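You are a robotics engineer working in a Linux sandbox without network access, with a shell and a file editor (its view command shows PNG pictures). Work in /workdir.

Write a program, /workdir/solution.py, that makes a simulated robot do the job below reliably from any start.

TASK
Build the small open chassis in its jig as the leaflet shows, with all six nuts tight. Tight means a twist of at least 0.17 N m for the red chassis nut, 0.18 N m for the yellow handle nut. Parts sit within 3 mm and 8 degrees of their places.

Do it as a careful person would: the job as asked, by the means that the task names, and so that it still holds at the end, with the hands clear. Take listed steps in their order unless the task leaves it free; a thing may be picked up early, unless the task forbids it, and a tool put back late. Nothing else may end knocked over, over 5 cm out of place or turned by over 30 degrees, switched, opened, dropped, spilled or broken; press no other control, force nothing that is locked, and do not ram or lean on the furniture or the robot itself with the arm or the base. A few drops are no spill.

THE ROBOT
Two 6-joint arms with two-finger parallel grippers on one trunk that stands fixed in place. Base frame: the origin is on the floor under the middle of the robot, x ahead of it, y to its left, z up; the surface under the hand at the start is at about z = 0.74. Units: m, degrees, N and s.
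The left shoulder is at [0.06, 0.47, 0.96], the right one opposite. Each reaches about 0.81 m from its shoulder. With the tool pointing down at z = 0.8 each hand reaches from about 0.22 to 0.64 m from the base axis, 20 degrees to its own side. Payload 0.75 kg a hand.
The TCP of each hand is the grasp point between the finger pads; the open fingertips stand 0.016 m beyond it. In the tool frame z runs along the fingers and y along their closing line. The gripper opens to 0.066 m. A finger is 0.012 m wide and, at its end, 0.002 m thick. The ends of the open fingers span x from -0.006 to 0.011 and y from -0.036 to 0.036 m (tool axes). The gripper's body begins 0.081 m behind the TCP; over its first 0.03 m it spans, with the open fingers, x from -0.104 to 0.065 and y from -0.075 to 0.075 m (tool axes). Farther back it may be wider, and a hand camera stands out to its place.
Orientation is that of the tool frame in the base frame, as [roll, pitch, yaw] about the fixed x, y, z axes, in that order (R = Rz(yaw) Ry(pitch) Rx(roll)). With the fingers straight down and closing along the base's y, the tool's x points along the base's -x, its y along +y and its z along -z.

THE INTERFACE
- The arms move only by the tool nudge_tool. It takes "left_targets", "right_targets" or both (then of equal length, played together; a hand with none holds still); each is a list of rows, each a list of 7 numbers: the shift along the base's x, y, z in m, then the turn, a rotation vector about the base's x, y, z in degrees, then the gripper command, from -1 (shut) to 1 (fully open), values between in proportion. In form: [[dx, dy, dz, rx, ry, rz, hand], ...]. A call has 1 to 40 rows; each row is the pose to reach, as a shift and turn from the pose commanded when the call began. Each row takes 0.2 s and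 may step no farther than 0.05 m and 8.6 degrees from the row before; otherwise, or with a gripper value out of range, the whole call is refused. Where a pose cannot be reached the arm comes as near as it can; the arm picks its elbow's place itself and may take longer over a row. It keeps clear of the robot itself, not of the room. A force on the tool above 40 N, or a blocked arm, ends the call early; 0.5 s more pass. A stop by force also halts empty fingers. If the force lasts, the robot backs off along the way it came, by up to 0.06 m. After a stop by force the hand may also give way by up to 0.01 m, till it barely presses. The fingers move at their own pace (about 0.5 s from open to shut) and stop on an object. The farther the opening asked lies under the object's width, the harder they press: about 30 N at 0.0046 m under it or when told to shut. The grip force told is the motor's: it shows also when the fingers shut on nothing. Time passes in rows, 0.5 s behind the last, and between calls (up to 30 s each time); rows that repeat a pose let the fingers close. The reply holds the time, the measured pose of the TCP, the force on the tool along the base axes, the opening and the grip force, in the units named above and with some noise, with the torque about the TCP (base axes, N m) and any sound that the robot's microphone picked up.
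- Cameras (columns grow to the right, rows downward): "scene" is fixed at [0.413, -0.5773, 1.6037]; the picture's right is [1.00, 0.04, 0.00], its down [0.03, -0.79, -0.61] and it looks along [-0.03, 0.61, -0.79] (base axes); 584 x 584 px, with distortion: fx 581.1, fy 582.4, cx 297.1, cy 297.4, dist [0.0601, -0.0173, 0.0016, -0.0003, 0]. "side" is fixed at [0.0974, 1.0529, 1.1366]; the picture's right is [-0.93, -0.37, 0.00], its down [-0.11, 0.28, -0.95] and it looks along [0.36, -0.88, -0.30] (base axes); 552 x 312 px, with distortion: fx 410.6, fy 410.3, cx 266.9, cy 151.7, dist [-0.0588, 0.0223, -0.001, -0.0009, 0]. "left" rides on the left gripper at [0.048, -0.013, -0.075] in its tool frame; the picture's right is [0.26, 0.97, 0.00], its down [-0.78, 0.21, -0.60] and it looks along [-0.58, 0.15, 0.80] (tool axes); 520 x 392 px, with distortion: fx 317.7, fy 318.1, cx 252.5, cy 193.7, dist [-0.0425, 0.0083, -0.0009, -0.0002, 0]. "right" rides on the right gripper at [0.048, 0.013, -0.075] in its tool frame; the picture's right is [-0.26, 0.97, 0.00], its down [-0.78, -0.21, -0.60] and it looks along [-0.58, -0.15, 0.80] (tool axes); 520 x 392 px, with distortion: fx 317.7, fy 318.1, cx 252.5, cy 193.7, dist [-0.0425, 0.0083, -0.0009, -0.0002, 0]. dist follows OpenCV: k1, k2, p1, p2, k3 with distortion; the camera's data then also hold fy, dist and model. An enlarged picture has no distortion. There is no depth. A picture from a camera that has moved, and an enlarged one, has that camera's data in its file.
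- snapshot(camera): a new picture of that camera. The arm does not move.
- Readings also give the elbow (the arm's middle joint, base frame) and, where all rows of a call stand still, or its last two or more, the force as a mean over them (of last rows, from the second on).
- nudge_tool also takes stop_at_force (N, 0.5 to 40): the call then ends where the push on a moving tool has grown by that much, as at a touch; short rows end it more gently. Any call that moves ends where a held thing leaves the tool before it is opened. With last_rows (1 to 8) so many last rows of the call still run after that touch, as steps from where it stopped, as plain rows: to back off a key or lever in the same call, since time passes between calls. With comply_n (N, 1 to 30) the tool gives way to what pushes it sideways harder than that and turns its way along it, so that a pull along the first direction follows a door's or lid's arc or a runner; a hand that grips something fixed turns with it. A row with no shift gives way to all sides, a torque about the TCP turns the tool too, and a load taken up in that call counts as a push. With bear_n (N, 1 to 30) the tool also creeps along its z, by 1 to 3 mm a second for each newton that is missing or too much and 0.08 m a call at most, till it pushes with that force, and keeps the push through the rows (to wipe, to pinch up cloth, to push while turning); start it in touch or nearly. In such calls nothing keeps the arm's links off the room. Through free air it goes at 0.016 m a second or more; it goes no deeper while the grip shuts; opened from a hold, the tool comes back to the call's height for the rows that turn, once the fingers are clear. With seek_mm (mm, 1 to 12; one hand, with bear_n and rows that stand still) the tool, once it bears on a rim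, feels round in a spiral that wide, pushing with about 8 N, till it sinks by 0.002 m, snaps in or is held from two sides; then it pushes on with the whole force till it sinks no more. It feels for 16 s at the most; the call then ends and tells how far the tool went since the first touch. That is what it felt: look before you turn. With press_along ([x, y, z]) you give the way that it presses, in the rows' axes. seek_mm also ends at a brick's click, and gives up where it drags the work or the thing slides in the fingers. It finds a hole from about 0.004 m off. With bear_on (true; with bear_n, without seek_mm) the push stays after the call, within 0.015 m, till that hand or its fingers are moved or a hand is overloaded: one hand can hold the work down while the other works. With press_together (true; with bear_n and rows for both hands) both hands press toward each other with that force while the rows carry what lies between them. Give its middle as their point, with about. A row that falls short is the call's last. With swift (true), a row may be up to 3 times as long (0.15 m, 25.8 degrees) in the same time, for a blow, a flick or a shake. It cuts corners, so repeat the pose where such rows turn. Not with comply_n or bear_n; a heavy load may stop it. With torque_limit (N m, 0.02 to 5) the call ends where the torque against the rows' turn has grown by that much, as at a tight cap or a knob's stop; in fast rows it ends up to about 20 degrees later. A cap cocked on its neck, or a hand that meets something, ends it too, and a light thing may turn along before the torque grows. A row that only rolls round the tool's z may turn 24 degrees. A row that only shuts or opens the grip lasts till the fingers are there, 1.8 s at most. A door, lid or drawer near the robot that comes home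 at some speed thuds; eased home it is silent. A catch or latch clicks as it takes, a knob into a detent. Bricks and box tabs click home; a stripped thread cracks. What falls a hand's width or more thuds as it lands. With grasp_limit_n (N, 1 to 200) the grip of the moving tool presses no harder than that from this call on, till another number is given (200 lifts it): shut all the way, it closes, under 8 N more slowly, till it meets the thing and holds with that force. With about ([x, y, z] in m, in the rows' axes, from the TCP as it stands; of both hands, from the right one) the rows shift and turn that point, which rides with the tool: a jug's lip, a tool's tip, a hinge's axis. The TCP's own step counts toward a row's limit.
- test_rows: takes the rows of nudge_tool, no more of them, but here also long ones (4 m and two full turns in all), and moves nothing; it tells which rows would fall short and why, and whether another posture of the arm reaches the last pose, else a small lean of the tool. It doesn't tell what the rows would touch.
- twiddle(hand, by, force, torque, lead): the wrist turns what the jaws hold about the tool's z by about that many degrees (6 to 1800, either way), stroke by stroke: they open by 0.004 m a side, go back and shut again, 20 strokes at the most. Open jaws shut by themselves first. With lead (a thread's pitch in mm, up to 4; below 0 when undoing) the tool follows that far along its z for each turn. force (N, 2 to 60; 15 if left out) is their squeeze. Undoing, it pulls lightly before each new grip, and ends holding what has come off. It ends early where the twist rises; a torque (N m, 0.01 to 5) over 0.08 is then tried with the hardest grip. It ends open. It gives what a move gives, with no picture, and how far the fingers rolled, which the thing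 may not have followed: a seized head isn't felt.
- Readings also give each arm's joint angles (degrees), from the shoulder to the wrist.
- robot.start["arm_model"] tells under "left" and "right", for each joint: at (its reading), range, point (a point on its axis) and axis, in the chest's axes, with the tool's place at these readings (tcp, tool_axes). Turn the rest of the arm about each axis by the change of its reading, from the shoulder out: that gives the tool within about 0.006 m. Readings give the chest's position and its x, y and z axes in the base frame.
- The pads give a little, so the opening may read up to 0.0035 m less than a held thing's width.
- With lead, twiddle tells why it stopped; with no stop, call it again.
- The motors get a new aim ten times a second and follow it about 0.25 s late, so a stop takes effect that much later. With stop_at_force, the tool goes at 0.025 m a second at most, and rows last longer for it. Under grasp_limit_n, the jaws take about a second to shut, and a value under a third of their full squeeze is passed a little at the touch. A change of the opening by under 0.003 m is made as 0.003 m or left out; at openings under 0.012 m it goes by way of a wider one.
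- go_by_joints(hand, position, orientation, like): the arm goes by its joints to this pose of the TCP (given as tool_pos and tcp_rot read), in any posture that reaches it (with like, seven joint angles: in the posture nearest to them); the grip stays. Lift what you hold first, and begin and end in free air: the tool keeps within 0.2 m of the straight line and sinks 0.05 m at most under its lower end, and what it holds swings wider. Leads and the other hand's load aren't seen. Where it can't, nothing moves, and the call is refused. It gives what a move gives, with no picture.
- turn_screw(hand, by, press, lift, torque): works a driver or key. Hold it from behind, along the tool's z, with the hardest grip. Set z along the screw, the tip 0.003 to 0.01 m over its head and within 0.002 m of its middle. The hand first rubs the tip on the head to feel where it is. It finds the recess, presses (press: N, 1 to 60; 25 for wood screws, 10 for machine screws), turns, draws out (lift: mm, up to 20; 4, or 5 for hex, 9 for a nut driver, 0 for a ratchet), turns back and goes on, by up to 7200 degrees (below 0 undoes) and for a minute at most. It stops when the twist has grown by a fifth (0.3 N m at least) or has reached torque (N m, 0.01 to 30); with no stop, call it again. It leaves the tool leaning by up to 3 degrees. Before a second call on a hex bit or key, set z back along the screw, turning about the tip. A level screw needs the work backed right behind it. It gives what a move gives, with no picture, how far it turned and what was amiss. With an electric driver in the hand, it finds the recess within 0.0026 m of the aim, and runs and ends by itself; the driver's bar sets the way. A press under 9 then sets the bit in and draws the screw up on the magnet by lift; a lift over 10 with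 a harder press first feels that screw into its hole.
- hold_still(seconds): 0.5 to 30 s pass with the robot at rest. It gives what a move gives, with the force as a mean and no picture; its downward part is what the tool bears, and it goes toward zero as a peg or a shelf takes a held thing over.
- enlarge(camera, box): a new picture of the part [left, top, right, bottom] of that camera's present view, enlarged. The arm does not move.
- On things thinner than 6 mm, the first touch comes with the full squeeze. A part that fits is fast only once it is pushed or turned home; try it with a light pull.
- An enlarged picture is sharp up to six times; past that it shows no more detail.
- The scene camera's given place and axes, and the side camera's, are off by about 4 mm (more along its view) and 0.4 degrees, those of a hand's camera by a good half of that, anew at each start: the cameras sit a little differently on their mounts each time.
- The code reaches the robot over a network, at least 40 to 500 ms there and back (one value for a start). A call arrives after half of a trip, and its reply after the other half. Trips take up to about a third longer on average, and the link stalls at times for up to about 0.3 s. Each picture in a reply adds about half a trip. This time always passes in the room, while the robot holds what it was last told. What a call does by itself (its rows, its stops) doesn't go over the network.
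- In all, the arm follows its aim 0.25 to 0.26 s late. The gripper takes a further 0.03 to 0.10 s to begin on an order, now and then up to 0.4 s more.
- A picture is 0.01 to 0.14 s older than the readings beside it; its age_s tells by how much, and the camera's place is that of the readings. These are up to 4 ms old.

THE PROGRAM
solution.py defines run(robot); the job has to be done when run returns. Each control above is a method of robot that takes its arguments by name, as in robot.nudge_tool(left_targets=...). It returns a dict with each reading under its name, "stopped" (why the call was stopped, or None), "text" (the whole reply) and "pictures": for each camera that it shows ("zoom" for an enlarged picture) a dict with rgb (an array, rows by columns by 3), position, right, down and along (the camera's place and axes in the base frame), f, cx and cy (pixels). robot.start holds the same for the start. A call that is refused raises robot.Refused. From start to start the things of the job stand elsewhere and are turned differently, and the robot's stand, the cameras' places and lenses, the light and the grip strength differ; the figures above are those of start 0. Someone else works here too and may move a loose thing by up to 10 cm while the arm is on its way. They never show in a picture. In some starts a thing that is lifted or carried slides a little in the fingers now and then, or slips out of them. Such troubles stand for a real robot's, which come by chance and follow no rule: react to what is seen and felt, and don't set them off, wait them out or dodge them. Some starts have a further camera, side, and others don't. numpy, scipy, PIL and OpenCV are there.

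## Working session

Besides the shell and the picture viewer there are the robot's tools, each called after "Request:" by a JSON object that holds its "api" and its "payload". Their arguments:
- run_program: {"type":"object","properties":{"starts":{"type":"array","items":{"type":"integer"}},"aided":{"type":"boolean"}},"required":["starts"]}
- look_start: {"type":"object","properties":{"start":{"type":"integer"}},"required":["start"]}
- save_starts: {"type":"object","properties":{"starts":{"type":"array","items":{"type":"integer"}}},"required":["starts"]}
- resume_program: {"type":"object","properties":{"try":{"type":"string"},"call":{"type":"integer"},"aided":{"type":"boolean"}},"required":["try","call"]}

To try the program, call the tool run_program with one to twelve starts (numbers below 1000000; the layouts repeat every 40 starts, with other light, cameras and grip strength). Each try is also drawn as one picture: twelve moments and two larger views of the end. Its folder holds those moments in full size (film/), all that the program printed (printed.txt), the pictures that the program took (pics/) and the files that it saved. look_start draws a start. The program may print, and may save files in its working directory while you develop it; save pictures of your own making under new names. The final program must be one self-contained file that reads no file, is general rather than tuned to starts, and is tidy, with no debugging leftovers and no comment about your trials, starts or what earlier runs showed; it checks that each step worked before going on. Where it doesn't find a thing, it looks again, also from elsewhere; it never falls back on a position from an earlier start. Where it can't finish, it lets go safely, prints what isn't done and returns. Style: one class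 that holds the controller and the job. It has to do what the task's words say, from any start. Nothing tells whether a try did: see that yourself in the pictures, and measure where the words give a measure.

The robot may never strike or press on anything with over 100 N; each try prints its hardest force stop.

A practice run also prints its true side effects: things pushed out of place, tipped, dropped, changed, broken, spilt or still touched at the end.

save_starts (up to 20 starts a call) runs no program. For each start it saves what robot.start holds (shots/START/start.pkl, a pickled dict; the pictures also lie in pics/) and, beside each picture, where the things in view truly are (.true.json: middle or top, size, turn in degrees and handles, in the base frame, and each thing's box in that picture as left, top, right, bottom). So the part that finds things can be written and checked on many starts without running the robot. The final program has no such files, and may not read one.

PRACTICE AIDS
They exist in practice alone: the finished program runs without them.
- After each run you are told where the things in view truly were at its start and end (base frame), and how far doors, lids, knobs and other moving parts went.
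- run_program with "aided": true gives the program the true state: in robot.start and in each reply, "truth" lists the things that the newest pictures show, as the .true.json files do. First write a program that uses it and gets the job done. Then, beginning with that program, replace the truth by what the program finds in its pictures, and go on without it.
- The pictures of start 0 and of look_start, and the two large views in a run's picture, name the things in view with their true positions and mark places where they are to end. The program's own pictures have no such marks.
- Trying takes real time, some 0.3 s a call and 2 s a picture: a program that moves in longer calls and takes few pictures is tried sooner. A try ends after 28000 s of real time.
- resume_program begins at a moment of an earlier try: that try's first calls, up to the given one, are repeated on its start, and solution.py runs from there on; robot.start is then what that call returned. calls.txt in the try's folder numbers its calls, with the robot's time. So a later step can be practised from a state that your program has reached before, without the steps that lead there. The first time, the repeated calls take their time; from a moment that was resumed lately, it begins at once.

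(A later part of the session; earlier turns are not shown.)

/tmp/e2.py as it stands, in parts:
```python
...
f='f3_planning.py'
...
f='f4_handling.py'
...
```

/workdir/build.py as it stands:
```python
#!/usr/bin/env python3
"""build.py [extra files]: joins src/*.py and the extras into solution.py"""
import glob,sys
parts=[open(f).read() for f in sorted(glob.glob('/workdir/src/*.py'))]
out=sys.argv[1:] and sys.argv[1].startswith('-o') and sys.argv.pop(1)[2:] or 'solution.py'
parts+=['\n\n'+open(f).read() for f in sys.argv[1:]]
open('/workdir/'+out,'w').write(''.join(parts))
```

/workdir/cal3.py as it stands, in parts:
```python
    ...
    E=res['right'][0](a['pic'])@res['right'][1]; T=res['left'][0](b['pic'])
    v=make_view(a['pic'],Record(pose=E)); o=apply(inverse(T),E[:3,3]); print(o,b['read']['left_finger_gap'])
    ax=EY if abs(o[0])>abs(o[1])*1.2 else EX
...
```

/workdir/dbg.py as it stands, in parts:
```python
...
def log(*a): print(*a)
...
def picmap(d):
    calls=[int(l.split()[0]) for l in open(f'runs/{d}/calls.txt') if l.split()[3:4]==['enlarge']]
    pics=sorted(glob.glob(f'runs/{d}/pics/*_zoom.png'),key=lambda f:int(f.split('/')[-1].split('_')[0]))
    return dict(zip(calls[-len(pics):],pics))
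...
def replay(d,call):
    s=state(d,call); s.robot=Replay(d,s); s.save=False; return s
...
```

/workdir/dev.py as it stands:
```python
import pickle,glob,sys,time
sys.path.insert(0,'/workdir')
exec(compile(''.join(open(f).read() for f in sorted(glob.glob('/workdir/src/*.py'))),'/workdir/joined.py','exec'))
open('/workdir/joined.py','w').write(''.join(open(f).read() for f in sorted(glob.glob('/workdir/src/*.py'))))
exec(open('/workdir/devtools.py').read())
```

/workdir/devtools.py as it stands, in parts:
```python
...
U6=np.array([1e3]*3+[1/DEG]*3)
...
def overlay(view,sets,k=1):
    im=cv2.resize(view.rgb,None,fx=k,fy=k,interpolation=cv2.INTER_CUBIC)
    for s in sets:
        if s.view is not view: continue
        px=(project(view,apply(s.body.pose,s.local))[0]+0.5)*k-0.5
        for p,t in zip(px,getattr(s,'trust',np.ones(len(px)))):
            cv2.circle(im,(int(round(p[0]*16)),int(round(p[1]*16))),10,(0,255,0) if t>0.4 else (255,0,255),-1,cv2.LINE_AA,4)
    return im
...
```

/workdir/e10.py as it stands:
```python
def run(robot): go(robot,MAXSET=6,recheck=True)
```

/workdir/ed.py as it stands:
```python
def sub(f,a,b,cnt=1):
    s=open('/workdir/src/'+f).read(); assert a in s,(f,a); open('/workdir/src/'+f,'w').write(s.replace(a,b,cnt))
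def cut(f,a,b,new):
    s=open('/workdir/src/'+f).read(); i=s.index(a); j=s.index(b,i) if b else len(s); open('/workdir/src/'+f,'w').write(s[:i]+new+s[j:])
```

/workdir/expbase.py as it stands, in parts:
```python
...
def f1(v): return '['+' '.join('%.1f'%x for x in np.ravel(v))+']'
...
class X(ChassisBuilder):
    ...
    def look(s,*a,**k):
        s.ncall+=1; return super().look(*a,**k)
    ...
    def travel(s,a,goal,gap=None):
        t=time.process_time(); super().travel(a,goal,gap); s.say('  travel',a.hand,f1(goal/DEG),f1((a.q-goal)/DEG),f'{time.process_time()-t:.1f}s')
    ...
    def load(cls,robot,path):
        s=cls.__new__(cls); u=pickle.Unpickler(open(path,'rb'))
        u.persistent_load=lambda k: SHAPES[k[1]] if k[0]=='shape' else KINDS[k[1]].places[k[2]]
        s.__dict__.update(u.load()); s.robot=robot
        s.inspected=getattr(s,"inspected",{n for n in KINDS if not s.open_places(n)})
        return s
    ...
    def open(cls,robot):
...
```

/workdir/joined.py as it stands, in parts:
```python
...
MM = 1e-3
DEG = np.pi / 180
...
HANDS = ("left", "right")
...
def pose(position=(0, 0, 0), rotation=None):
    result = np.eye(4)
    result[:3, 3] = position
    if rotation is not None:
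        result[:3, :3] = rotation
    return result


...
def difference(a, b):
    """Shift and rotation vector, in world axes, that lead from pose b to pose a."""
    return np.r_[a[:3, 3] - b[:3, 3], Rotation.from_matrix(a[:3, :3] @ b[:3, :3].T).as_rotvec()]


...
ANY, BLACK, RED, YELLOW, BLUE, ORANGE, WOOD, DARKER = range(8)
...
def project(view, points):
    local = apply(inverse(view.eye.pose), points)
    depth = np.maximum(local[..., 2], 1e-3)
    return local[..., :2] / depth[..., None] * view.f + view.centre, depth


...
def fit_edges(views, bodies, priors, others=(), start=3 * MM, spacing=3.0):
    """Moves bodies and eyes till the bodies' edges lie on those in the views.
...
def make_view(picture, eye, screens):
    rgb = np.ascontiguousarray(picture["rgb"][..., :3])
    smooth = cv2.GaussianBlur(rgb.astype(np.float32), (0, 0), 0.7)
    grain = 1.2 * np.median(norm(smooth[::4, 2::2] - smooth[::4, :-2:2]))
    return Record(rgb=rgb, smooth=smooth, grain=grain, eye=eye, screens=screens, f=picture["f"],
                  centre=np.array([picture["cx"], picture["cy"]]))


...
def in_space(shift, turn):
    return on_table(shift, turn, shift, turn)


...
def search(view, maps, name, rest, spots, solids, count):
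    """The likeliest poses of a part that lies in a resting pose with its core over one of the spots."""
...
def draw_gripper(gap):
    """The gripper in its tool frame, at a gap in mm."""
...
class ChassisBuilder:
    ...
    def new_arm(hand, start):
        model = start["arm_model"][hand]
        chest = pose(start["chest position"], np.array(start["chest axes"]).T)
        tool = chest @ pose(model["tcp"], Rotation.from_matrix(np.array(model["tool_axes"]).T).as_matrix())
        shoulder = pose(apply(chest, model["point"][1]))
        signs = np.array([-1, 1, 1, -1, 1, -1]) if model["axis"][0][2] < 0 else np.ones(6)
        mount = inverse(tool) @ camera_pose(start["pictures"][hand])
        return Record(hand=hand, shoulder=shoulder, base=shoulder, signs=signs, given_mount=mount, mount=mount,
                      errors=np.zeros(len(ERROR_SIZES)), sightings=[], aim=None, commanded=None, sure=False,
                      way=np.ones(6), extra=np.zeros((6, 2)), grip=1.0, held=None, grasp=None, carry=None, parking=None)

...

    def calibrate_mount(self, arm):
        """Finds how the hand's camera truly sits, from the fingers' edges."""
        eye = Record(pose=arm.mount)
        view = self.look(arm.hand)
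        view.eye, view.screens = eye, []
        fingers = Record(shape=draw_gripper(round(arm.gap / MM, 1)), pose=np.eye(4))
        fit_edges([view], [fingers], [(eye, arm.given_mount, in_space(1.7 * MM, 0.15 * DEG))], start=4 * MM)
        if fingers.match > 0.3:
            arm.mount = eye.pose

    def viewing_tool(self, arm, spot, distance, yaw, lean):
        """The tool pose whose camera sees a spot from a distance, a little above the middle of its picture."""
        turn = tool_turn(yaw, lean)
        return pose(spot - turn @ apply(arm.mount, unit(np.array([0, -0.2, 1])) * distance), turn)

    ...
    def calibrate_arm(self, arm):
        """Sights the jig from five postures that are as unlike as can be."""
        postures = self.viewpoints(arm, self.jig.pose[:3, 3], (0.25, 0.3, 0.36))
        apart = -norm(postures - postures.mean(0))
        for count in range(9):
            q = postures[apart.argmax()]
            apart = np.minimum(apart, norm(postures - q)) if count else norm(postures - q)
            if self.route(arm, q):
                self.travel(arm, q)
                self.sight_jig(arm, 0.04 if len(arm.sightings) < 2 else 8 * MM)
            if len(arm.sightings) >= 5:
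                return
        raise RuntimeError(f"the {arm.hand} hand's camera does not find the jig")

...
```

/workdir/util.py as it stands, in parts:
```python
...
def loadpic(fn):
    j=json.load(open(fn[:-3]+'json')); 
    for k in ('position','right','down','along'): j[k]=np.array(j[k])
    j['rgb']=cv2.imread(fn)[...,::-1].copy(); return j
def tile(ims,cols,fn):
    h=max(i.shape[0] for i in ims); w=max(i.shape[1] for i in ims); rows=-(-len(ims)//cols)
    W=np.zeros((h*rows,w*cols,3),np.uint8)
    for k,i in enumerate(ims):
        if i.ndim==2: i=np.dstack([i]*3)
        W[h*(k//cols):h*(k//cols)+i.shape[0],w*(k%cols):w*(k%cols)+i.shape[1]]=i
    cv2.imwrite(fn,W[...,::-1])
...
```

View /tmp/v.png

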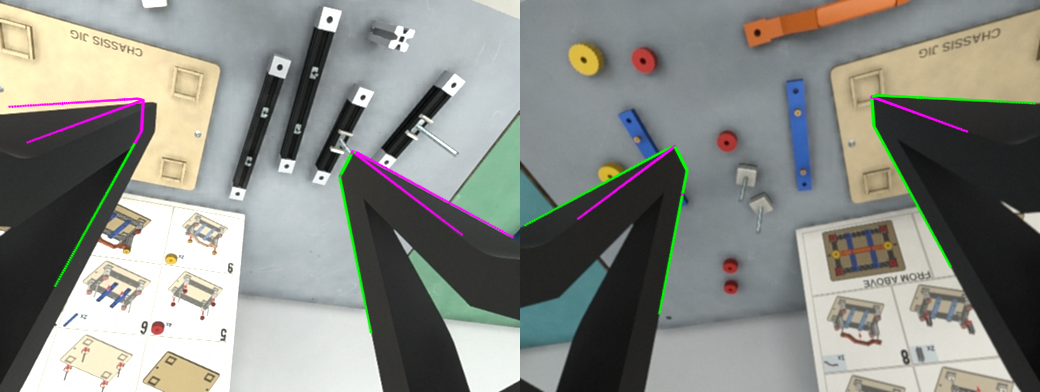

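```bash
cd /workdir; cat src/d_vision.py
```

```text
# ---------------------------------------------------------------- looking at edges
# A view is a picture with a pinhole lens; its eye holds the camera's pose (x right, y down, z ahead),
# and its screens are the parts of the robot as they stood when it was taken.

def project(view, points):
    local = apply(inverse(view.eye.pose), points)
    depth = np.maximum(local[..., 2], 1e-3)
    return local[..., :2] / depth[..., None] * view.f + view.centre, depth


def in_picture(view, pixels, border=0):
    size = np.array(view.rgb.shape[1::-1])
    return ((pixels >= border) & (pixels <= size - 1 - border)).all(-1)


def world_solids(bodies):
    """Planes, middles and sizes of the bodies' solids; a body's blur is how much larger it is taken to be."""
    planes, middles, reaches = [], [], []
    for body in bodies:
        normals = body.shape.planes[..., :3] @ body.pose[:3, :3].T
        grow = getattr(body, "blur", -0.3 * MM)
        planes.append(np.dstack([normals, body.shape.planes[..., 3] + normals @ body.pose[:3, 3] + grow]))
        middles.append(apply(body.pose, body.shape.middles))
        reaches.append(body.shape.reaches + 2 * max(grow, 0))
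    return np.vstack(planes), np.vstack(middles), np.concatenate(reaches)


def hidden(points, origin, solids):
    """Which points a solid hides from the origin; one that holds the origin hides nothing."""
    planes, middles, reaches = solids
    rays = points - origin
    length = norm(rays)
    ahead = unit(rays) @ (middles - origin).T
    near = (norm(middles - origin) ** 2 - ahead ** 2 < reaches ** 2) & (ahead > -reaches)
    ray, solid = np.nonzero(near & (ahead - reaches < length[:, None]))
    rate = np.einsum("nkj,nj->nk", planes[solid, :, :3], rays[ray])
    rate[np.abs(rate) < 1e-12] = 1e-12
    share = (planes[..., 3] - planes[..., :3] @ origin)[solid] / rate
    enter = np.where(rate < 0, share, 0).max(1)
    leave = np.where(rate > 0, share, 1).min(1)
    result = np.zeros(len(points), bool)
    result[ray[(enter > 0) & (enter < np.minimum(leave, 1))]] = True
    return result


def outline_points(shape, origin, pick):
    """Where the picked edge samples show from an origin in the shape's frame, and to which side their paint lies."""
    point, tangent, face1, face2 = shape.point[pick], shape.tangent[pick], shape.face1[pick], shape.face2[pick]
    radius, side = shape.radius[pick], shape.side[pick]
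    sight = unit(origin - point)
    facing1, facing2 = (sight * face1).sum(1), (sight * face2).sum(1)
    across = unit(np.cross(tangent, sight))
    mark = (face1 * face2).sum(1) > 0.9999
    middle = unit(face1 + face2)
    outward = across * np.where(side != 0, side, np.where(mark, 1, np.sign((across * middle).sum(1))))[:, None]
    crease = (np.minimum(facing1, facing2) > 0) & ~mark
    shown = (np.maximum(facing1, facing2) > np.where(mark, 0.15, 0.03)) | (side != 0)
    point = point + radius[:, None] * np.where(crease[:, None], middle, outward)
    weight = shape.weight[pick] * np.where(crease & (radius > 0.5 * MM), 0.15, 1.0)
    weight = weight * np.where(crease & (shape.paint[pick] == BLACK), 0.2, 1.0)
    return point, outward, shown, crease, weight


def visible_samples(view, body, solids, spacing=3.0):
    """The body's edge samples that the view should show, thinned to about one in so many pixels."""
    shape, origin = body.shape, view.eye.pose[:3, 3]
    scale = view.f * MM / max(norm(origin - body.pose[:3, 3]), 0.05)
    share = min(1.0, scale / spacing)
    pick = np.nonzero((np.arange(len(shape.point)) * 0.618034) % 1 < share)[0]
    local, outward, shown, crease, weight = outline_points(shape, apply(inverse(body.pose), origin), pick)
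    world = apply(body.pose, local)
    pixels, depth = project(view, world)
    keep = np.nonzero(shown & (depth > 0.02) & in_picture(view, pixels, 4))[0]
    if solids is not None and len(keep):
        keep = keep[~hidden(world[keep], origin, solids)]
    ahead = project(view, world[keep] + 0.1 * MM * shape.tangent[pick[keep]] @ body.pose[:3, :3].T)[0]
    aside = project(view, world[keep] + 0.1 * MM * outward[keep] @ body.pose[:3, :3].T)[0]
    run = unit(ahead - pixels[keep])
    normal = np.c_[run[:, 1], -run[:, 0]]
    normal *= np.where(((aside - pixels[keep]) * normal).sum(1) < 0, -1, 1)[:, None]
    return Record(view=view, body=body, pick=pick[keep], local=local[keep], pixels=pixels[keep], normal=normal,
                  paint=shape.paint[pick[keep]], crease=crease[keep], weight=weight[keep], scale=view.f / depth[keep])


def paint_match(paint, rgb):
    """How well colours (0 to 255, last axis) fit a paint, from 0 to 1."""
    r, g, b = np.moveaxis(rgb + 8.0, -1, 0)
    if paint == RED:
        value = np.minimum(r / g - 1.5, (b / g - 0.68) * 4)
    elif paint == YELLOW:
        value = np.minimum(g / b - 1.55, (g / r - 0.62) * 5)
    elif paint == BLUE:
        value = b / r - 1.45
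    elif paint == ORANGE:
        value = np.minimum(np.minimum(r / g - 1.3, g / b - 1.05), (0.7 - g / r) * 5) * 1.5
    elif paint == WOOD:
        value = np.minimum((r / b - 1.1) * 3, np.minimum((g / r - 0.72) * 5, 2.2 - r / b))
    elif paint == BLACK:
        value = (75 - np.maximum(np.maximum(r, g), b)) / 60
    else:
        return np.ones(rgb.shape[:-1], np.float32)
    return np.clip(value / 0.35, 0, 1)


def find_steps(samples, reach, count=4):
    """Searches across each sample for steps in colour; adds their offsets (pixels) and their merits."""
    half = int(np.ceil(reach)) + 3
    offsets = np.arange(-half, half + 1)
    spots = (samples.pixels[:, None] + offsets[:, None] * samples.normal[:, None]).astype(np.float32)
    run = samples.normal[:, None, ::-1].astype(np.float32) * np.float32([1.2, -1.2])
    colour = sum(cv2.remap(samples.view.smooth, spots + k * run, None, cv2.INTER_LINEAR, borderMode=cv2.BORDER_REPLICATE)
                 for k in (-1, 0, 1)) / 3
    slope = norm(colour[:, 2:] - colour[:, :-2])
    before, middle, after = slope[:, 1:-3], slope[:, 2:-2], slope[:, 3:-1]
    inner, outer = colour[:, 1:-5], colour[:, 5:-1]
    contrast = np.maximum(middle - samples.view.grain, 0) / (25 + colour[:, 3:-3].mean(-1))
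    merit = contrast ** 2 / (contrast ** 2 + 0.1 ** 2) * (middle >= before) * (middle > after)
    for paint in np.unique(samples.paint[samples.paint != ANY]):
        rows = samples.paint == paint
        inside, outside = inner[rows], outer[rows]
        if paint == DARKER:
            fit = inside.sum(-1) < outside.sum(-1)
        else:
            beyond = paint_match(paint, outside)
            if paint == BLACK:
                beyond = inside.sum(-1) > outside.sum(-1)
            fit = paint_match(paint, inside) * np.where(samples.crease[rows, None], beyond, 1 - 0.7 * beyond)
        merit[rows] *= 0.03 + 0.97 * fit
    place = offsets[3:-3] + np.clip(0.5 * (after - before) / np.maximum(2 * middle - before - after, 1e-6), -0.5, 0.5)
    best = np.argsort(-merit, axis=1)[:, :count]
    samples.offset = np.take_along_axis(place, best, 1)
    samples.merit = np.take_along_axis(merit, best, 1)


def match_steps(samples, spread):
    """Soft match of samples to their steps: misfit (pixels), trust in it, and the samples' world points."""
    world = apply(samples.body.pose, samples.local)
    slid = ((project(samples.view, world)[0] - samples.pixels) * samples.normal).sum(1)
    gaps = samples.offset - slid[:, None]
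    odds = samples.merit * np.exp(-0.5 * (gaps / spread[:, None]) ** 2)
    total = odds.sum(1)
    return (odds * gaps).sum(1) / (total + 1e-12), total / (total + 0.2), world


def fit_edges(views, bodies, priors, others=(), start=3 * MM, spacing=3.0):
    """Moves bodies and eyes till the bodies' edges lie on those in the views.

    priors: (thing, expected pose, its covariance) for each body or eye that may move; others only hide things.
    Leaves on each of these its covariance, and on each body the share and number of samples that were found."""
    slot = {id(thing): 6 * k for k, (thing, _, _) in enumerate(priors)}
    width = start
    while True:
        last = width < 0.3 * MM
        screens = [world_solids([*bodies, *others, *view.screens]) for view in views]
        sets = [visible_samples(view, body, solids, spacing if width < 1.5 * MM else 2 * spacing)
                for view, solids in zip(views, screens) for body in bodies]
        sets = [s for s in sets if len(s.pick)]
        for samples in sets:
            find_steps(samples, np.clip(2.5 * width * samples.scale.mean(), 3, 70))
        for shrink in (1.0, 0.85, 0.7, 0.6, 0.5):
            matrix, vector = np.zeros((6 * len(priors),) * 2), np.zeros(6 * len(priors))
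            for thing, expected, covariance in priors:
                span = slice(slot[id(thing)], slot[id(thing)] + 6)
                matrix[span, span] = np.linalg.inv(covariance)
                vector[span] = matrix[span, span] @ difference(expected, thing.pose)
            for samples in sets:
                spread = np.maximum(width * shrink * samples.scale, 0.8)
                samples.misfit, samples.trust, world = match_steps(samples, spread)
                eye = samples.view.eye
                tilt = (samples.normal * (samples.pixels - samples.view.centre)).sum(1) / samples.view.f
                push = (np.c_[samples.normal, -tilt] * samples.scale[:, None]) @ eye.pose[:3, :3].T
                free = [(thing, sign) for thing, sign in ((samples.body, 1), (eye, -1)) if id(thing) in slot]
                if not free:
                    continue
                rows = np.hstack([sign * np.c_[push, np.cross(world - thing.pose[:3, 3], push)] for thing, sign in free])
                index = np.concatenate([slot[id(thing)] + np.arange(6) for thing, _ in free])
                weight = samples.weight * samples.trust / (spread ** 2 + (0.25 * MM * samples.scale) ** 2)
                matrix[np.ix_(index, index)] += rows.T @ (rows * weight[:, None])
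                vector[index] += rows.T @ (weight * samples.misfit)
            step = np.linalg.solve(matrix, vector)
            for thing, _, _ in priors:
                thing.pose = moved(thing.pose, step[slot[id(thing)]:slot[id(thing)] + 6])
        if last:
            break
        width *= 0.5
    covariance = np.linalg.inv(matrix)
    for thing, _, _ in priors:
        span = slice(slot[id(thing)], slot[id(thing)] + 6)
        thing.covariance = covariance[span, span]
    for thing in [*bodies, *(v.eye for v in views)]:
        own = [s for s in sets if thing is s.body or thing is s.view.eye]
        thing.seen = sum((s.weight * s.trust).sum() for s in own)
        thing.match = thing.seen / (sum(s.weight.sum() for s in own) + 5)
    return sets


def make_view(picture, eye, screens):
    rgb = np.ascontiguousarray(picture["rgb"][..., :3])
    smooth = cv2.GaussianBlur(rgb.astype(np.float32), (0, 0), 0.7)
    grain = 1.2 * np.median(norm(smooth[::4, 2::2] - smooth[::4, :-2:2]))
    return Record(rgb=rgb, smooth=smooth, grain=grain, eye=eye, screens=screens, f=picture["f"],
                  centre=np.array([picture["cx"], picture["cy"]]))


def camera_pose(picture):
    axes = np.array([picture["right"], picture["down"], picture["along"]], float).T
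    return pose(picture["position"], Rotation.from_matrix(axes).as_matrix())


def aim_roughly(view, body, span):
    """Turns the view's eye by the picture shift, up to span at the body, that lays most of its edges on edges."""
    samples = visible_samples(view, body, None, 4)
    if len(samples.pick) < 10:
        return
    reach = int(span * samples.scale.mean())
    slopes = cv2.Sobel(view.smooth, -1, 1, 0), cv2.Sobel(view.smooth, -1, 0, 1)
    sector = np.round(np.arctan2(samples.normal[:, 1], samples.normal[:, 0]) / np.pi * 8).astype(int) % 8
    votes = np.zeros((2 * reach + 1,) * 2, np.float32)
    for k in range(8):
        edges = np.pad(cv2.GaussianBlur(edge_strength(view.smooth, slopes, k * np.pi / 8), (0, 0), 2.0), reach)
        for (u, v), weight in zip(samples.pixels[sector == k].round().astype(int), samples.weight[sector == k]):
            votes += weight * edges[v:v + 2 * reach + 1, u:u + 2 * reach + 1]
    down, right = (np.array(np.unravel_index(votes.argmax(), votes.shape)) - reach) / view.f
    view.eye.pose = moved(view.eye.pose, np.r_[0, 0, 0, view.eye.pose[:3, :3] @ [down, -right, 0]])


def edge_strength(image, slopes, angle):
    """From 0 to 1, how clearly the image steps along the given direction."""
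    c, s = np.float32(np.cos(angle)), np.float32(np.sin(angle))
    along, across = norm(slopes[0] * c + slopes[1] * s), norm(slopes[1] * c - slopes[0] * s)
    contrast = np.maximum(along - across, 0) / (25 + image.mean(-1))
    return contrast / (contrast + 0.5)


def plan_view(view, height, xs, ys):
    """The view laid flat on a level plane; rows run along xs, columns along ys. Also tells which cells it holds."""
    points = np.stack(np.broadcast_arrays(xs[:, None], ys[None], height), -1)
    pixels, depth = project(view, points)
    image = cv2.remap(view.smooth, pixels.astype(np.float32), None, cv2.INTER_LINEAR, borderMode=cv2.BORDER_REPLICATE)
    return image, in_picture(view, pixels) & (depth > 0.02)


def box_corners(body):
    return apply(body.pose, list(itertools.product(*zip(body.shape.low, body.shape.high))))


def on_table(shift, turn, height=1e-5, tilt=1e-5):
    """The covariance of a pose that is free mainly in the table's plane."""
    return np.diag([shift, shift, height, tilt, tilt, turn]) ** 2


def in_space(shift, turn):
    return on_table(shift, turn, shift, turn)


def lying_doubt(part, shift, turn):
    """The covariance of a loose part's pose; one that is not level may be off in height and tilt, too."""
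    return on_table(shift, turn, 1.5 * MM, 5 * DEG) if tilt_of(part.pose) > DEG else on_table(shift, turn)
```

```bash
cd /workdir; cat > r12.py <<'E'
from dbg import *
ims=[]
for d in sorted(glob.glob('runs/03[24]_*'))+sorted(glob.glob('runs/02[0-9]_*'))[-14:]:
    d=d[5:]
    try: pm=picmap(d); ks=sorted(pm)[:2]
    except Exception: continue
    st=sorted(glob.glob(f'runs/{d}/state_*'),key=lambda f:int(f.split('_')[-3]))
    if not st or ks[0]>5: continue
    s=X.load(Record(),st[0]); out=[]
    for hand,k in zip(HANDS,ks):
        t=time.process_time()
        arm=s.arms[hand]; p=loadpic(pm[k]); view=make_view(p,Record(pose=arm.given_mount),[])
        fingers = Record(shape=draw_gripper(66.0), pose=np.eye(4)); eyes=[]
        for shift in itertools.product((0,-5*MM,5*MM),repeat=3):
            view.eye=Record(pose=pose(shift)@arm.given_mount)
            fit_edges([view], [fingers], [(view.eye, arm.given_mount, in_space(2.5 * MM, 0.15 * DEG))], start=4 * MM); eyes.append(view.eye)
        e=max(eyes,key=lambda e:e.match)
        out.append(f'{hand} m0={eyes[0].match:.2f} m={e.match:.2f} good={sum(x.match>e.match-0.03 for x in eyes)} '+f1(difference(e.pose,arm.given_mount)[:3]*1e3)+f' {time.process_time()-t:.1f}s')
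    print(d,*out)
E
OMP_NUM_THREADS=1 python3 r12.py | cut -c1-190 | awk '{gsub("m0=","");gsub("m=",""); if ($3+0.02<$4 || $11+0.02<$12 || NR<4 || $4<0.65 || $12<0.65) print}'
```

```text
032_start15 left 0.66 0.66 good=27 [0.1 -3.8 0.4] 0.8s right 0.62 0.67 good=11 [3.3 1.4 -2.0] 0.8s
032_start43 left 0.68 0.68 good=27 [2.4 -0.4 -2.3] 0.8s right 0.73 0.73 good=27 [0.3 1.7 -5.0] 0.8s
032_start46 left 0.75 0.75 good=27 [-1.0 -2.0 1.0] 0.8s right 0.73 0.73 good=27 [-1.9 0.9 6.8] 0.8s
032_start88 left 0.63 0.64 good=27 [0.0 -1.5 -2.9] 0.8s right 0.74 0.74 good=27 [-2.0 1.8 3.1] 0.8s
034_start126 left 0.35 0.37 good=23 [-1.6 1.2 5.3] 0.8s right 0.73 0.73 good=27 [-1.4 0.0 -1.9] 0.8s
034_start137 left 0.73 0.73 good=27 [-0.6 0.1 -3.5] 0.8s right 0.64 0.64 good=27 [2.7 1.0 -3.1] 0.8sTraceback (most recent call last):
  File "/workdir/r12.py", line 8, in <module>
    if not st or ks[0]>5: continue
                 ~~^^^
IndexError: list index out of range
```

```bash
cd /workdir; cat > r13.py <<'E'
from dbg import *
d='034_start126'; pm=picmap(d); ks=sorted(pm)[:2]; s=replay(d,45); arm=s.arms['left']
print(ks,[(k,s.robot.replies[k]['left_finger_gap']) for k in (0,1,3) if k in s.robot.replies])
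p=loadpic(pm[ks[0]]); print({k:v for k,v in p.items() if k!='rgb'}); print(f1(arm.given_mount[:3,3]*1e3),arm.given_mount[:3,:3])
view=make_view(p,Record(pose=arm.given_mount),[])
fingers = Record(shape=draw_gripper(66.0), pose=np.eye(4)); ims=[]
for st,sd,rot in ((4,2.5,.15),(2,2.5,.15),(1,2.5,.15),(2,6,.15),(2,6,1)):
    eyes=[]
    for shift in itertools.product((0,-5*MM,5*MM),repeat=3):
        view.eye=Record(pose=pose(shift)@arm.given_mount)
        sets=fit_edges([view], [fingers], [(view.eye, arm.given_mount, in_space(sd * MM, rot * DEG))], start=st * MM); eyes.append(view.eye); view.eye.im=overlay(view,sets)
    e=max(eyes,key=lambda e:e.match); ims.append(e.im)
    print(st,sd,rot,f'm0={eyes[0].match:.2f} m={e.match:.2f} good={sum(x.match>e.match-0.03 for x in eyes)} '+f1(difference(e.pose,arm.given_mount)*U6))
E
OMP_NUM_THREADS=1 python3 r13.py | cut -c1-390
```

```text
[2, 4] [(0, 0.0659), (1, 0.0659), (3, 0.0659)]
{'position': array([0.31, 0.21, 1.12]), 'right': array([-0.25,  0.97,  0.01]), 'down': array([0.78, 0.2 , 0.59]), 'along': array([ 0.57,  0.16, -0.81]), 'f': 305.3, 'cx': 251.9, 'cy': 192.8, 'age_s': 0.068}
[48.1 -11.2 -75.2] [[ 0.26 -0.78 -0.58]
 [ 0.97  0.21  0.15]
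 [ 0.   -0.6   0.8 ]]
4 2.5 0.15 m0=0.35 m=0.37 good=23 [-1.6 1.2 5.3 -0.3 -0.0 0.7]
2 2.5 0.15 m0=0.35 m=0.38 good=3 [0.5 -2.2 -1.7 -0.1 0.0 -0.1]
1 2.5 0.15 m0=0.38 m=0.38 good=4 [-1.5 1.4 5.5 -0.3 -0.0 0.8]
2 6 0.15 m0=0.35 m=0.38 good=7 [0.5 -2.2 -1.7 -0.1 0.0 -0.1]
2 6 1 m0=0.39 m=0.40 good=8 [-6.2 -3.0 18.2 -0.6 0.0 -0.8]
```

```bash
cd /workdir; cat > r13.py <<'E'
from dbg import *
d='034_start126'; pm=picmap(d); s=replay(d,45); arm=s.arms['left']
ims=[]
for k in sorted(pm)[:40]:
    p=loadpic(pm[k])
    if abs(p['f']-305.3)>1: continue
    view=make_view(p,Record(pose=arm.given_mount),[])
    fingers = Record(shape=draw_gripper(66.0), pose=np.eye(4))
    sets=fit_edges([view], [fingers], [(view.eye, arm.given_mount, in_space(2.5 * MM, .15 * DEG))], start=4 * MM)
    e=view.eye; print(k,p['f'],p['cx'],p['cy'],f'm={e.match:.2f}',f1(difference(e.pose,arm.given_mount)*U6)); ims.append(overlay(view,sets))
tile(ims[:3],3,'/tmp/v.png')
E
OMP_NUM_THREADS=1 python3 r13.py | cut -c1-390; head -8 runs/034_start126/calls.txt | cut -c1-200
```

```text
2 305.3 251.9 192.8 m=0.35 [-2.0 0.5 4.4 -0.2 0.0 0.1]
4 305.3 251.9 192.8 m=0.06 [-4.7 -2.8 -3.6 0.0 -0.1 0.0]
47 305.3 251.9 192.8 m=0.38 [-2.2 0.5 3.9 -0.1 0.0 0.1]
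58 305.3 251.9 192.8 m=0.03 [3.2 -3.1 3.5 0.0 0.0 -0.0]
62 305.3 251.9 192.8 m=0.03 [1.7 -2.4 1.1 0.0 0.0 0.0]
76 305.3 251.9 192.8 m=0.03 [1.5 -2.2 0.9 0.0 0.0 0.0]
87 305.3 251.9 192.8 m=0.54 [-1.6 1.5 5.6 -0.3 0.0 0.9]
1 0.8 s go_by_joints
2 0.9 s enlarge
3 1.9 s go_by_joints
4 1.9 s enlarge
5 6.7 s nudge_tool
6 15.3 s nudge_tool
7 16.5 s nudge_tool
8 16.6 s enlarge
```

View /tmp/v.png

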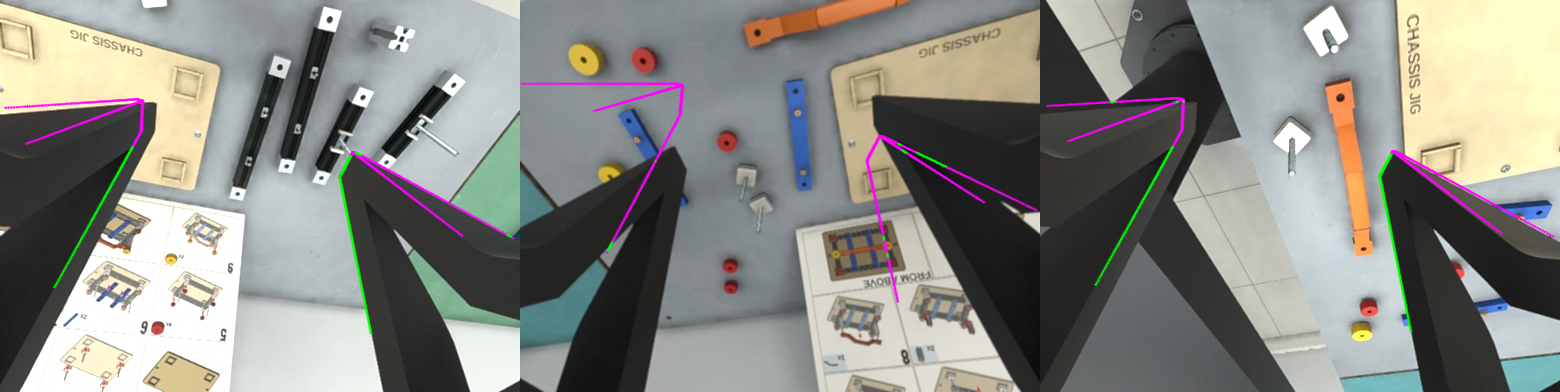

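```bash
cd /workdir; cat > r13.py <<'E'
from dbg import *
from scipy.optimize import least_squares
d='034_start126'; pm=picmap(d); s=replay(d,45); arm=s.arms['left']
p=loadpic(pm[2]); view=make_view(p,Record(pose=arm.given_mount),[])
P=np.array([[8,-33,16],[-2,-33,16],[8,33,16],[-2,33,16]])*MM; px=np.array([[155,103],[155,130],[348,150],[340,176]])
def res(x):
    view.eye.pose=pose(x*MM)@arm.given_mount; return (project(view,P)[0]-px).ravel()
r=least_squares(res,np.zeros(3)); print(r.x,res(r.x))
fingers = Record(shape=draw_gripper(66.0), pose=np.eye(4)); ims=[]
for st in (0.2,1,4):
    res(r.x); sets=fit_edges([view], [fingers], [(view.eye, arm.given_mount, in_space(2.5 * MM, .15 * DEG))], start=st * MM)
    e=view.eye; print(f'm={e.match:.2f}',f1(difference(e.pose,arm.given_mount)*U6)); ims.append(overlay(view,sets))
tile(ims[:3],3,'/tmp/v.png')
E
OMP_NUM_THREADS=1 python3 r13.py | cut -c1-390
```

```text
[ 0.67 -1.66 -2.07] [ 1.07 -0.34 -1.23  1.24  2.07  0.75 -2.08 -1.76]
m=0.36 [0.5 -2.2 -1.7 -0.1 0.0 -0.1]
m=0.38 [0.5 -2.2 -1.7 -0.1 0.0 -0.1]
m=0.34 [-2.1 0.5 4.3 -0.2 0.0 0.1]
```

View /tmp/v.png

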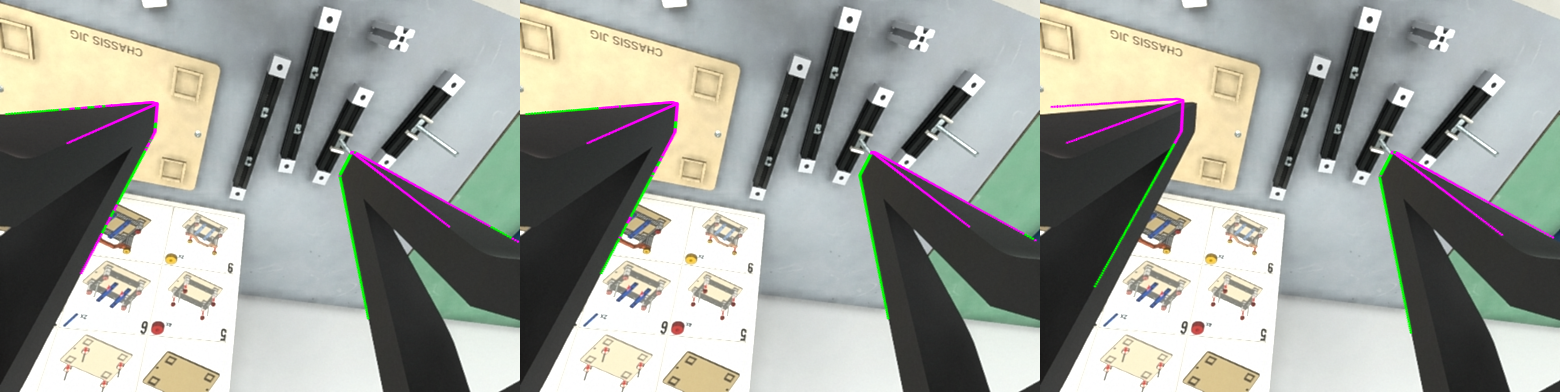

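```bash
cd /workdir; cat src/b_shapes.py
```

```text
# ---------------------------------------------------------------- shapes (drawn in mm)
# A shape has edge samples, which are looked for in pictures, and convex solids, which hide and collide.

ANY, BLACK, RED, YELLOW, BLUE, ORANGE, WOOD, DARKER = range(8)
SIDES = 10


def new_shape():
    return Record(edges=[], solids=[])


def add_edge(shape, a, b, face1, face2, paint=ANY, radius=0.0, weight=1.0, spacing=1.0):
    """A straight edge between two faces; with a radius, a to b is the axis of its rounding.
    With one normal for both faces it is a mark on a face, darker on the left of a to b."""
    a, b = np.asarray(a, float), np.asarray(b, float)
    count = max(1, int(round(norm(b - a) / spacing)))
    for share in (np.arange(count) + 0.5) / count:
        shape.edges.append(np.r_[a + share * (b - a), unit(b - a), face1, face2, radius, 0, paint, weight])


def add_solid(shape, outline, low, high, frame=np.eye(4)):
    """A convex prism over a counter-clockwise outline."""
    outline = np.asarray(outline, float)
    run = unit(np.roll(outline, -1, 0) - outline)
    normals = np.vstack([np.c_[run[:, 1], -run[:, 0], np.zeros(len(run))], EZ, -EZ])
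    offsets = np.r_[(normals[:-2, :2] * outline).sum(1), high, -low]
    normals = normals @ frame[:3, :3].T
    planes = np.c_[normals, (offsets + normals @ frame[:3, 3]) * MM]
    corners = apply(frame, [[*p, z] for p in outline for z in (low, high)]) * MM
    shape.solids.append((planes[np.arange(SIDES) % len(planes)], corners))


def rectangle(x0, x1, y0, y1):
    return np.array([[x0, y0], [x1, y0], [x1, y1], [x0, y1]], float)


def ring(x, y, radius, count, phase=0.0):
    angles = np.arange(count) * 2 * np.pi / count + phase
    return np.c_[x + radius * np.cos(angles), y + radius * np.sin(angles)]


def add_prism(shape, outline, low, high, paint=ANY, frame=np.eye(4), solid=True, skip=(), rim=(1, 1), uprights=1.0):
    """The edges of a sharp prism; rim weighs its lower and upper outline, skip names sides without edges."""
    outline, turn = np.asarray(outline, float), frame[:3, :3]
    run = unit(np.roll(outline, -1, 0) - outline)
    normals = np.c_[run[:, 1], -run[:, 0], np.zeros(len(run))] @ turn.T
    for i, (p, q) in enumerate(zip(outline, np.roll(outline, -1, 0))):
        for z, up, weight in ((low, -1, rim[0]), (high, 1, rim[1])):
            if weight and i not in skip:
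                add_edge(shape, *apply(frame, [[*p, z], [*q, z]]), normals[i], up * turn[:, 2], paint, weight=weight)
        if uprights and i not in skip and (i - 1) % len(outline) not in skip:
            add_edge(shape, *apply(frame, [[*p, low], [*p, high]]), normals[i - 1], normals[i], paint, weight=uprights)
    if solid:
        add_solid(shape, outline, low, high, frame)


def add_mark(shape, outline, z, up=1, weight=1.0, paint=DARKER):
    """The rim of a dark hole in a level face."""
    outline = outline[::up]
    for p, q in zip(outline, np.roll(outline, -1, 0)):
        add_edge(shape, [*p, z], [*q, z], EZ * up, EZ * up, paint, weight=weight)


def add_hole(shape, x, radius, low, high):
    for z, up in ((low, -1), (high, 1)):
        add_mark(shape, ring(x, 0, radius * 1.0086, 24), z, up, weight=1.5)


def add_flanks(shape, x, radius, low, high, paint=ANY, weight=1.0):
    """The two outlines of an upright cylinder."""
    for z in np.linspace(low + 0.5, high - 0.5, int(high - low)):
        for side in (-1, 1):
            shape.edges.append(np.r_[x, 0, z, EZ, EX, EX, radius, side, paint, weight])
    add_solid(shape, ring(x, 0, radius, 8), low, high)


def add_stud(shape, x, radius, low, high, chamfer):
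    add_flanks(shape, x, radius, low, high - chamfer)
    add_prism(shape, ring(x, 0, radius - chamfer, 12), high - chamfer, high, rim=(0, 1), uprights=0, solid=False)


def add_rounded_block(shape, half_x, half_y, low, high, corner, bevel, paint, foot=0.3):
    """A block with rounded upright corners and a rounded upper edge."""
    arcs = []
    for k, (sx, sy) in enumerate(((1, 1), (-1, 1), (-1, -1), (1, -1))):
        centre = np.array([sx * (half_x - corner), sy * (half_y - corner), 0])
        arcs += [(centre, rot_z((k + t) * 90 * DEG)[:, 0]) for t in np.linspace(0, 1, 4)]
        add_edge(shape, centre + EZ * low, centre + EZ * (high - bevel), arcs[-4][1], arcs[-1][1], paint, corner, 0.7)
    for (c1, n1), (c2, n2) in zip(arcs, arcs[1:] + arcs[:1]):
        inner, top = corner - bevel, EZ * (high - bevel)
        add_edge(shape, c1 + n1 * inner + top, c2 + n2 * inner + top, unit(n1 + n2), EZ, paint, bevel)
        add_edge(shape, c1 + n1 * corner + EZ * low, c2 + n2 * corner + EZ * low, unit(n1 + n2), -EZ, paint, weight=foot)
    cut = 0.6 * corner
    outline = [[half_x, half_y - cut], [half_x - cut, half_y], [cut - half_x, half_y], [-half_x, half_y - cut]]
    add_solid(shape, np.vstack([outline, np.negative(outline)]), low, high - 0.3 * bevel)


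def add_wedge(shape, near, far, edges=True):
    """A black taper between two level rectangles, each given as x0, x1, y0, y1, z."""
    a, b = (np.c_[rectangle(*end[:4]), [end[4]] * 4] for end in (near, far))
    sides = unit(np.cross(np.roll(a, -1, 0) - a, b - a))
    sides *= np.sign(((a - (a + b).mean(0) / 2) * sides).sum(1))[:, None]
    up = EZ * np.sign(near[4] - far[4])
    for i in range(4 * edges):
        add_edge(shape, a[i], b[i], sides[i - 1], sides[i], BLACK, spacing=0.5)
        add_edge(shape, a[i], a[(i + 1) % 4], sides[i], up, BLACK, spacing=0.25)
    planes = np.c_[np.vstack([sides, up, -up]), np.r_[(sides * a).sum(1), up @ a[0], -up @ b[0]] * MM]
    shape.solids.append((planes[np.arange(SIDES) % 6], np.stack([a, b], 1).reshape(-1, 3) * MM))


def edge_cloud(hulls, spacing):
    """Points along the edges of prisms whose corners are listed in pairs, one from each end."""
    points = []
    for hull in hulls:
        for a, b in zip(np.vstack([hull[::2], hull]), np.vstack([hull[1::2], np.roll(hull, 2, 0)])):
            points.append(np.linspace(a, b, int(norm(b - a) / spacing) + 2))
    points = np.vstack(points)
    return points[np.unique((points / MM / 1.5).round(), axis=0, return_index=True)[1]]


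def finish(shape, spacing=4 * MM):
    """Packs a drawn shape into arrays in metres."""
    rows = np.array(shape.edges).reshape(-1, 16)
    corners = np.vstack([c for _, c in shape.solids])
    middles = np.array([c.mean(0) for _, c in shape.solids])
    return Record(point=rows[:, :3] * MM, tangent=rows[:, 3:6], face1=rows[:, 6:9], face2=rows[:, 9:12],
                  radius=rows[:, 12] * MM, side=rows[:, 13], paint=rows[:, 14].astype(int), weight=rows[:, 15],
                  planes=np.array([p for p, _ in shape.solids]), middles=middles,
                  cloud=edge_cloud([c for _, c in shape.solids], spacing),
                  reaches=np.array([norm(c - m).max() for (_, c), m in zip(shape.solids, middles)]),
                  low=corners.min(0), high=corners.max(0))
```

```bash
cd /workdir; ls shots | wc -l; ls shots | tr '\n' ' '; cat > r14.py <<'E'
from dbg import *
import re,collections
rows=[]
for d in sorted(glob.glob('runs/03[24]_*')):
    d=d[5:]; pm=picmap(d); ks=sorted(pm)[:2]; out=[]
    for hand,k in zip(HANDS,ks):
        im=loadpic(pm[k])['rgb']; patch=im[118:128,40:110] if hand=='left' else im[112:122,410:480]
        out.append(int(np.median(patch.max(-1))))
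    m=collections.defaultdict(list)
    for l in open(f'runs/{d}/log.txt'):
        r=re.search(r'fit\d+ (\w+) m=([\d.]+) .*eyes \[([^\]]*)\]',l)
        if r and ',' not in r[3]: m[r[1]].append(float(r[2]))
    print(d,out,' '.join(f'{k}:{min(v):.2f}' for k,v in m.items()))
E
OMP_NUM_THREADS=1 python3 r14.py
```

```text
20
0 1 10 11 12 13 14 15 16 17 18 19 2 3 4 5 6 7 8 9 032_start15 [49, 154] foot:0.65 long:0.53 cross:0.55 red:0.51 carrier:0.56 upright:0.61 handle:0.40 yellow:0.53
032_start43 [55, 43] foot:0.63 long:0.69 cross:0.64 red:0.52 carrier:0.56 upright:0.66 handle:0.67 yellow:0.55
032_start46 [27, 42] foot:0.64 long:0.69 cross:0.61 red:0.51 carrier:0.55 upright:0.58 handle:0.57 yellow:0.49
032_start50 [31, 30] foot:0.73 long:0.01 cross:0.63 red:0.49 carrier:0.56 upright:0.65 handle:0.58 yellow:0.57
032_start56 [36, 37] foot:0.68 long:0.72 cross:0.64 red:0.50 carrier:0.56 upright:0.59 handle:0.60 yellow:0.47
032_start81 [40, 36] handle:0.49 foot:0.67 long:0.69 cross:0.63 red:0.46 carrier:0.17 upright:0.65 yellow:0.43
032_start84 [42, 43] handle:0.40 foot:0.68 long:0.70 cross:0.61 red:0.47 carrier:0.58 upright:0.64 yellow:0.50
032_start87 [30, 41] handle:0.48 foot:0.61 long:0.72 cross:0.63 red:0.00 carrier:0.57 upright:0.65 yellow:0.58
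032_start88 [53, 40] cross:0.56 foot:0.66 long:0.67 red:0.53 carrier:0.57 upright:0.60 handle:0.55 yellow:0.47
032_start89 [40, 45] handle:0.53 foot:0.66 long:0.01 cross:0.60 red:0.50 carrier:0.56 upright:0.64 yellow:0.50
032_start91 [46, 71] handle:0.54 foot:0.67 long:0.67 cross:0.58 red:0.53 carrier:0.56 upright:0.60 yellow:0.52
032_start93 [28, 39] carrier:0.56 foot:0.67 long:0.59 cross:0.55 red:0.54 upright:0.61 handle:0.45 yellow:0.55
034_start120 [40, 35] foot:0.63 long:0.72 cross:0.64 red:0.62
034_start122 [38, 35] foot:0.57 long:0.05 cross:0.60 red:0.52 carrier:0.58
034_start125 [53, 40] foot:0.68 long:0.71 cross:0.62 red:0.49 carrier:0.56
034_start126 [58, 43] foot:0.67 long:0.58 cross:0.57 red:0.58
034_start129 [36, 217] foot:0.71 long:0.71 cross:0.63 red:0.51 carrier:0.57
034_start132 [38, 35] foot:0.65 long:0.66 cross:0.65 red:0.50
034_start134 [50, 37] foot:0.68 long:0.70 cross:0.60 red:0.00
034_start135 [41, 44] foot:0.71 long:0.35 cross:0.62 red:0.00 carrier:0.56
034_start137 [41, 54] foot:0.66 long:0.72 cross:0.61 red:0.49
034_start138 [38, 26] foot:0.62 long:0.20 cross:0.57 red:0.50 carrier:0.57
034_start139 [33, 27] foot:0.66 long:0.63 cross:0.61 red:0.50
034_start50 [31, 30] foot:0.69 long:0.71 cross:0.65 red:0.00
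```

```bash
cd /workdir; cat ed.py; python3 - <<'E'
from ed import *
sub('b_shapes','ANY, BLACK, RED, YELLOW, BLUE, ORANGE, WOOD, DARKER = range(8)','ANY, BLACK, SLATE, RED, YELLOW, BLUE, ORANGE, WOOD, DARKER = range(9)')
sub('b_shapes','"""A black taper','"""A dark grey taper')
sub('b_shapes','sides[i], BLACK, spacing=0.5)','sides[i], SLATE, spacing=0.5)')
sub('b_shapes','up, BLACK, spacing=0.25)','up, SLATE, spacing=0.25)')
sub('d_vision','crease & (shape.paint[pick] == BLACK)','crease & np.isin(shape.paint[pick], (BLACK, SLATE))')
sub('d_vision','''    elif paint == BLACK:
        value = (75 - np.maximum(np.maximum(r, g), b)) / 60''','''    elif paint in (BLACK, SLATE):
        value = ((80 if paint == BLACK else 120) - np.maximum(np.maximum(r, g), b)) / 60''')
cut('f2_seeing','    def calibrate_mount','    def viewing_tool','''    def calibrate_mount(self, arm):
        """Finds how the hand's camera truly sits, from the fingers' edges."""
        view, fingers = self.look(arm.hand), Record(shape=draw_gripper(round(arm.gap / MM, 1)), pose=np.eye(4))
        for shift in itertools.product((0, -4 * MM, 4 * MM), repeat=3):
            view.eye, view.screens = Record(pose=pose(shift) @ arm.given_mount), []
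            fit_edges([view], [fingers], [(view.eye, arm.given_mount, in_space(2.5 * MM, 0.15 * DEG))], start=2 * MM)
            if fingers.match > arm.mount_match:
                arm.mount, arm.mount_match = view.eye.pose, fingers.match

''')
sub('f2_seeing','''                self.travel(arm, q)
                self.sight_jig''','''                self.travel(arm, q)
                if arm.mount_match < 0.6:
                    self.calibrate_mount(arm)
                self.sight_jig''')
sub('f1_motion','given_mount=mount, mount=mount,\n','given_mount=mount, mount=mount, mount_match=0.3,\n')
E
cat > r12.py <<'E'
from dbg import *
for d in sorted(glob.glob('runs/03[24]_*')):
    d=d[5:]; pm=picmap(d); ks=sorted(pm)[:2]
    st=sorted(glob.glob(f'runs/{d}/state_*'),key=lambda f:int(f.split('_')[-3]))
    s=replay(d,st[0].split('_')[-3]); out=[]
    for hand,k in zip(HANDS,ks):
        arm=s.arms[hand]; old=arm.mount; arm.mount_match=0.3; s.ncall=k-1; arm.gap=0.066
        s.calibrate_mount(arm)
        out.append(f'm={arm.mount_match:.2f} '+f1(difference(arm.mount,old)[:3]*1e3))
    print(d,*out)
E
python3 build.py devtools.py expbase.py e10.py; OMP_NUM_THREADS=1 python3 r12.py
```

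```text
def sub(f,a,b,cnt=1):
    s=open('/workdir/src/'+f).read(); assert a in s,(f,a); open('/workdir/src/'+f,'w').write(s.replace(a,b,cnt))
def cut(f,a,b,new):
    s=open('/workdir/src/'+f).read(); i=s.index(a); j=s.index(b,i) if b else len(s); open('/workdir/src/'+f,'w').write(s[:i]+new+s[j:])
032_start15 m=0.30 [0.1 -0.0 -0.2] m=0.30 [0.1 0.0 -0.2]
032_start43 m=0.30 [0.1 -0.0 -0.2] m=0.30 [0.1 0.0 -0.2]
032_start46 m=0.30 [0.0 0.0 0.0] m=0.30 [0.0 0.0 -0.0]
032_start50 m=0.30 [-0.0 0.0 -0.0] m=0.30 [-0.0 -0.0 -0.0]
032_start56 m=0.30 [-0.0 0.0 0.0] m=0.30 [-0.0 -0.0 0.0]
032_start81 m=0.30 [-0.0 -0.0 -0.0] m=0.30 [0.0 -0.0 -0.0]
032_start84 m=0.30 [-0.1 0.0 0.1] m=0.30 [-0.1 -0.0 0.2]
032_start87 m=0.30 [-0.1 0.0 0.2] m=0.30 [-0.1 -0.0 0.2]
032_start88 m=0.30 [0.0 0.0 0.0] m=0.30 [0.0 -0.0 -0.0]
032_start89 m=0.30 [0.0 0.0 0.0] m=0.30 [-0.0 0.0 0.0]
032_start91 m=0.30 [-0.0 -0.0 0.0] m=0.30 [-0.0 0.0 0.0]
032_start93 m=0.30 [0.1 -0.0 -0.2] m=0.30 [0.1 0.0 -0.2]
034_start120 m=0.30 [0.0 -0.0 -0.0] m=0.30 [0.0 0.0 -0.0]
034_start122 m=0.30 [0.1 -0.0 -0.2] m=0.30 [0.1 0.0 -0.2]
034_start125 m=0.30 [0.1 -0.0 -0.1] m=0.30 [0.1 0.0 -0.2]
034_start126 m=0.30 [0.1 -0.1 -0.1] m=0.30 [0.1 0.0 -0.2]
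034_start129 m=0.30 [0.1 -0.0 -0.2] m=0.30 [0.1 0.0 -0.2]
034_start132 m=0.30 [0.0 0.0 -0.0] m=0.30 [-0.0 0.0 0.0]
034_start134 m=0.30 [0.1 -0.0 -0.2] m=0.30 [0.1 0.0 -0.2]
034_start135 m=0.30 [0.0 0.0 0.0] m=0.30 [0.0 0.0 0.0]
034_start137 m=0.30 [-0.1 0.0 0.2] m=0.30 [-0.1 -0.0 0.2]
034_start138 m=0.30 [0.1 -0.0 -0.2] m=0.30 [0.1 0.0 -0.2]
034_start139 m=0.30 [-0.0 -0.0 -0.0] m=0.30 [0.0 -0.0 0.0]
034_start50 m=0.30 [0.0 0.0 -0.0] m=0.30 [0.0 -0.0 -0.0]Traceback (most recent call last):
  File "<stdin>", line 2, in <module>
  File "/workdir/ed.py", line 2, in sub
    s=open('/workdir/src/'+f).read(); assert a in s,(f,a); open('/workdir/src/'+f,'w').write(s.replace(a,b,cnt))
      ~~~~^^^^^^^^^^^^^^^^^^^
FileNotFoundError: [Errno 2] No such file or directory: '/workdir/src/b_shapes'
```

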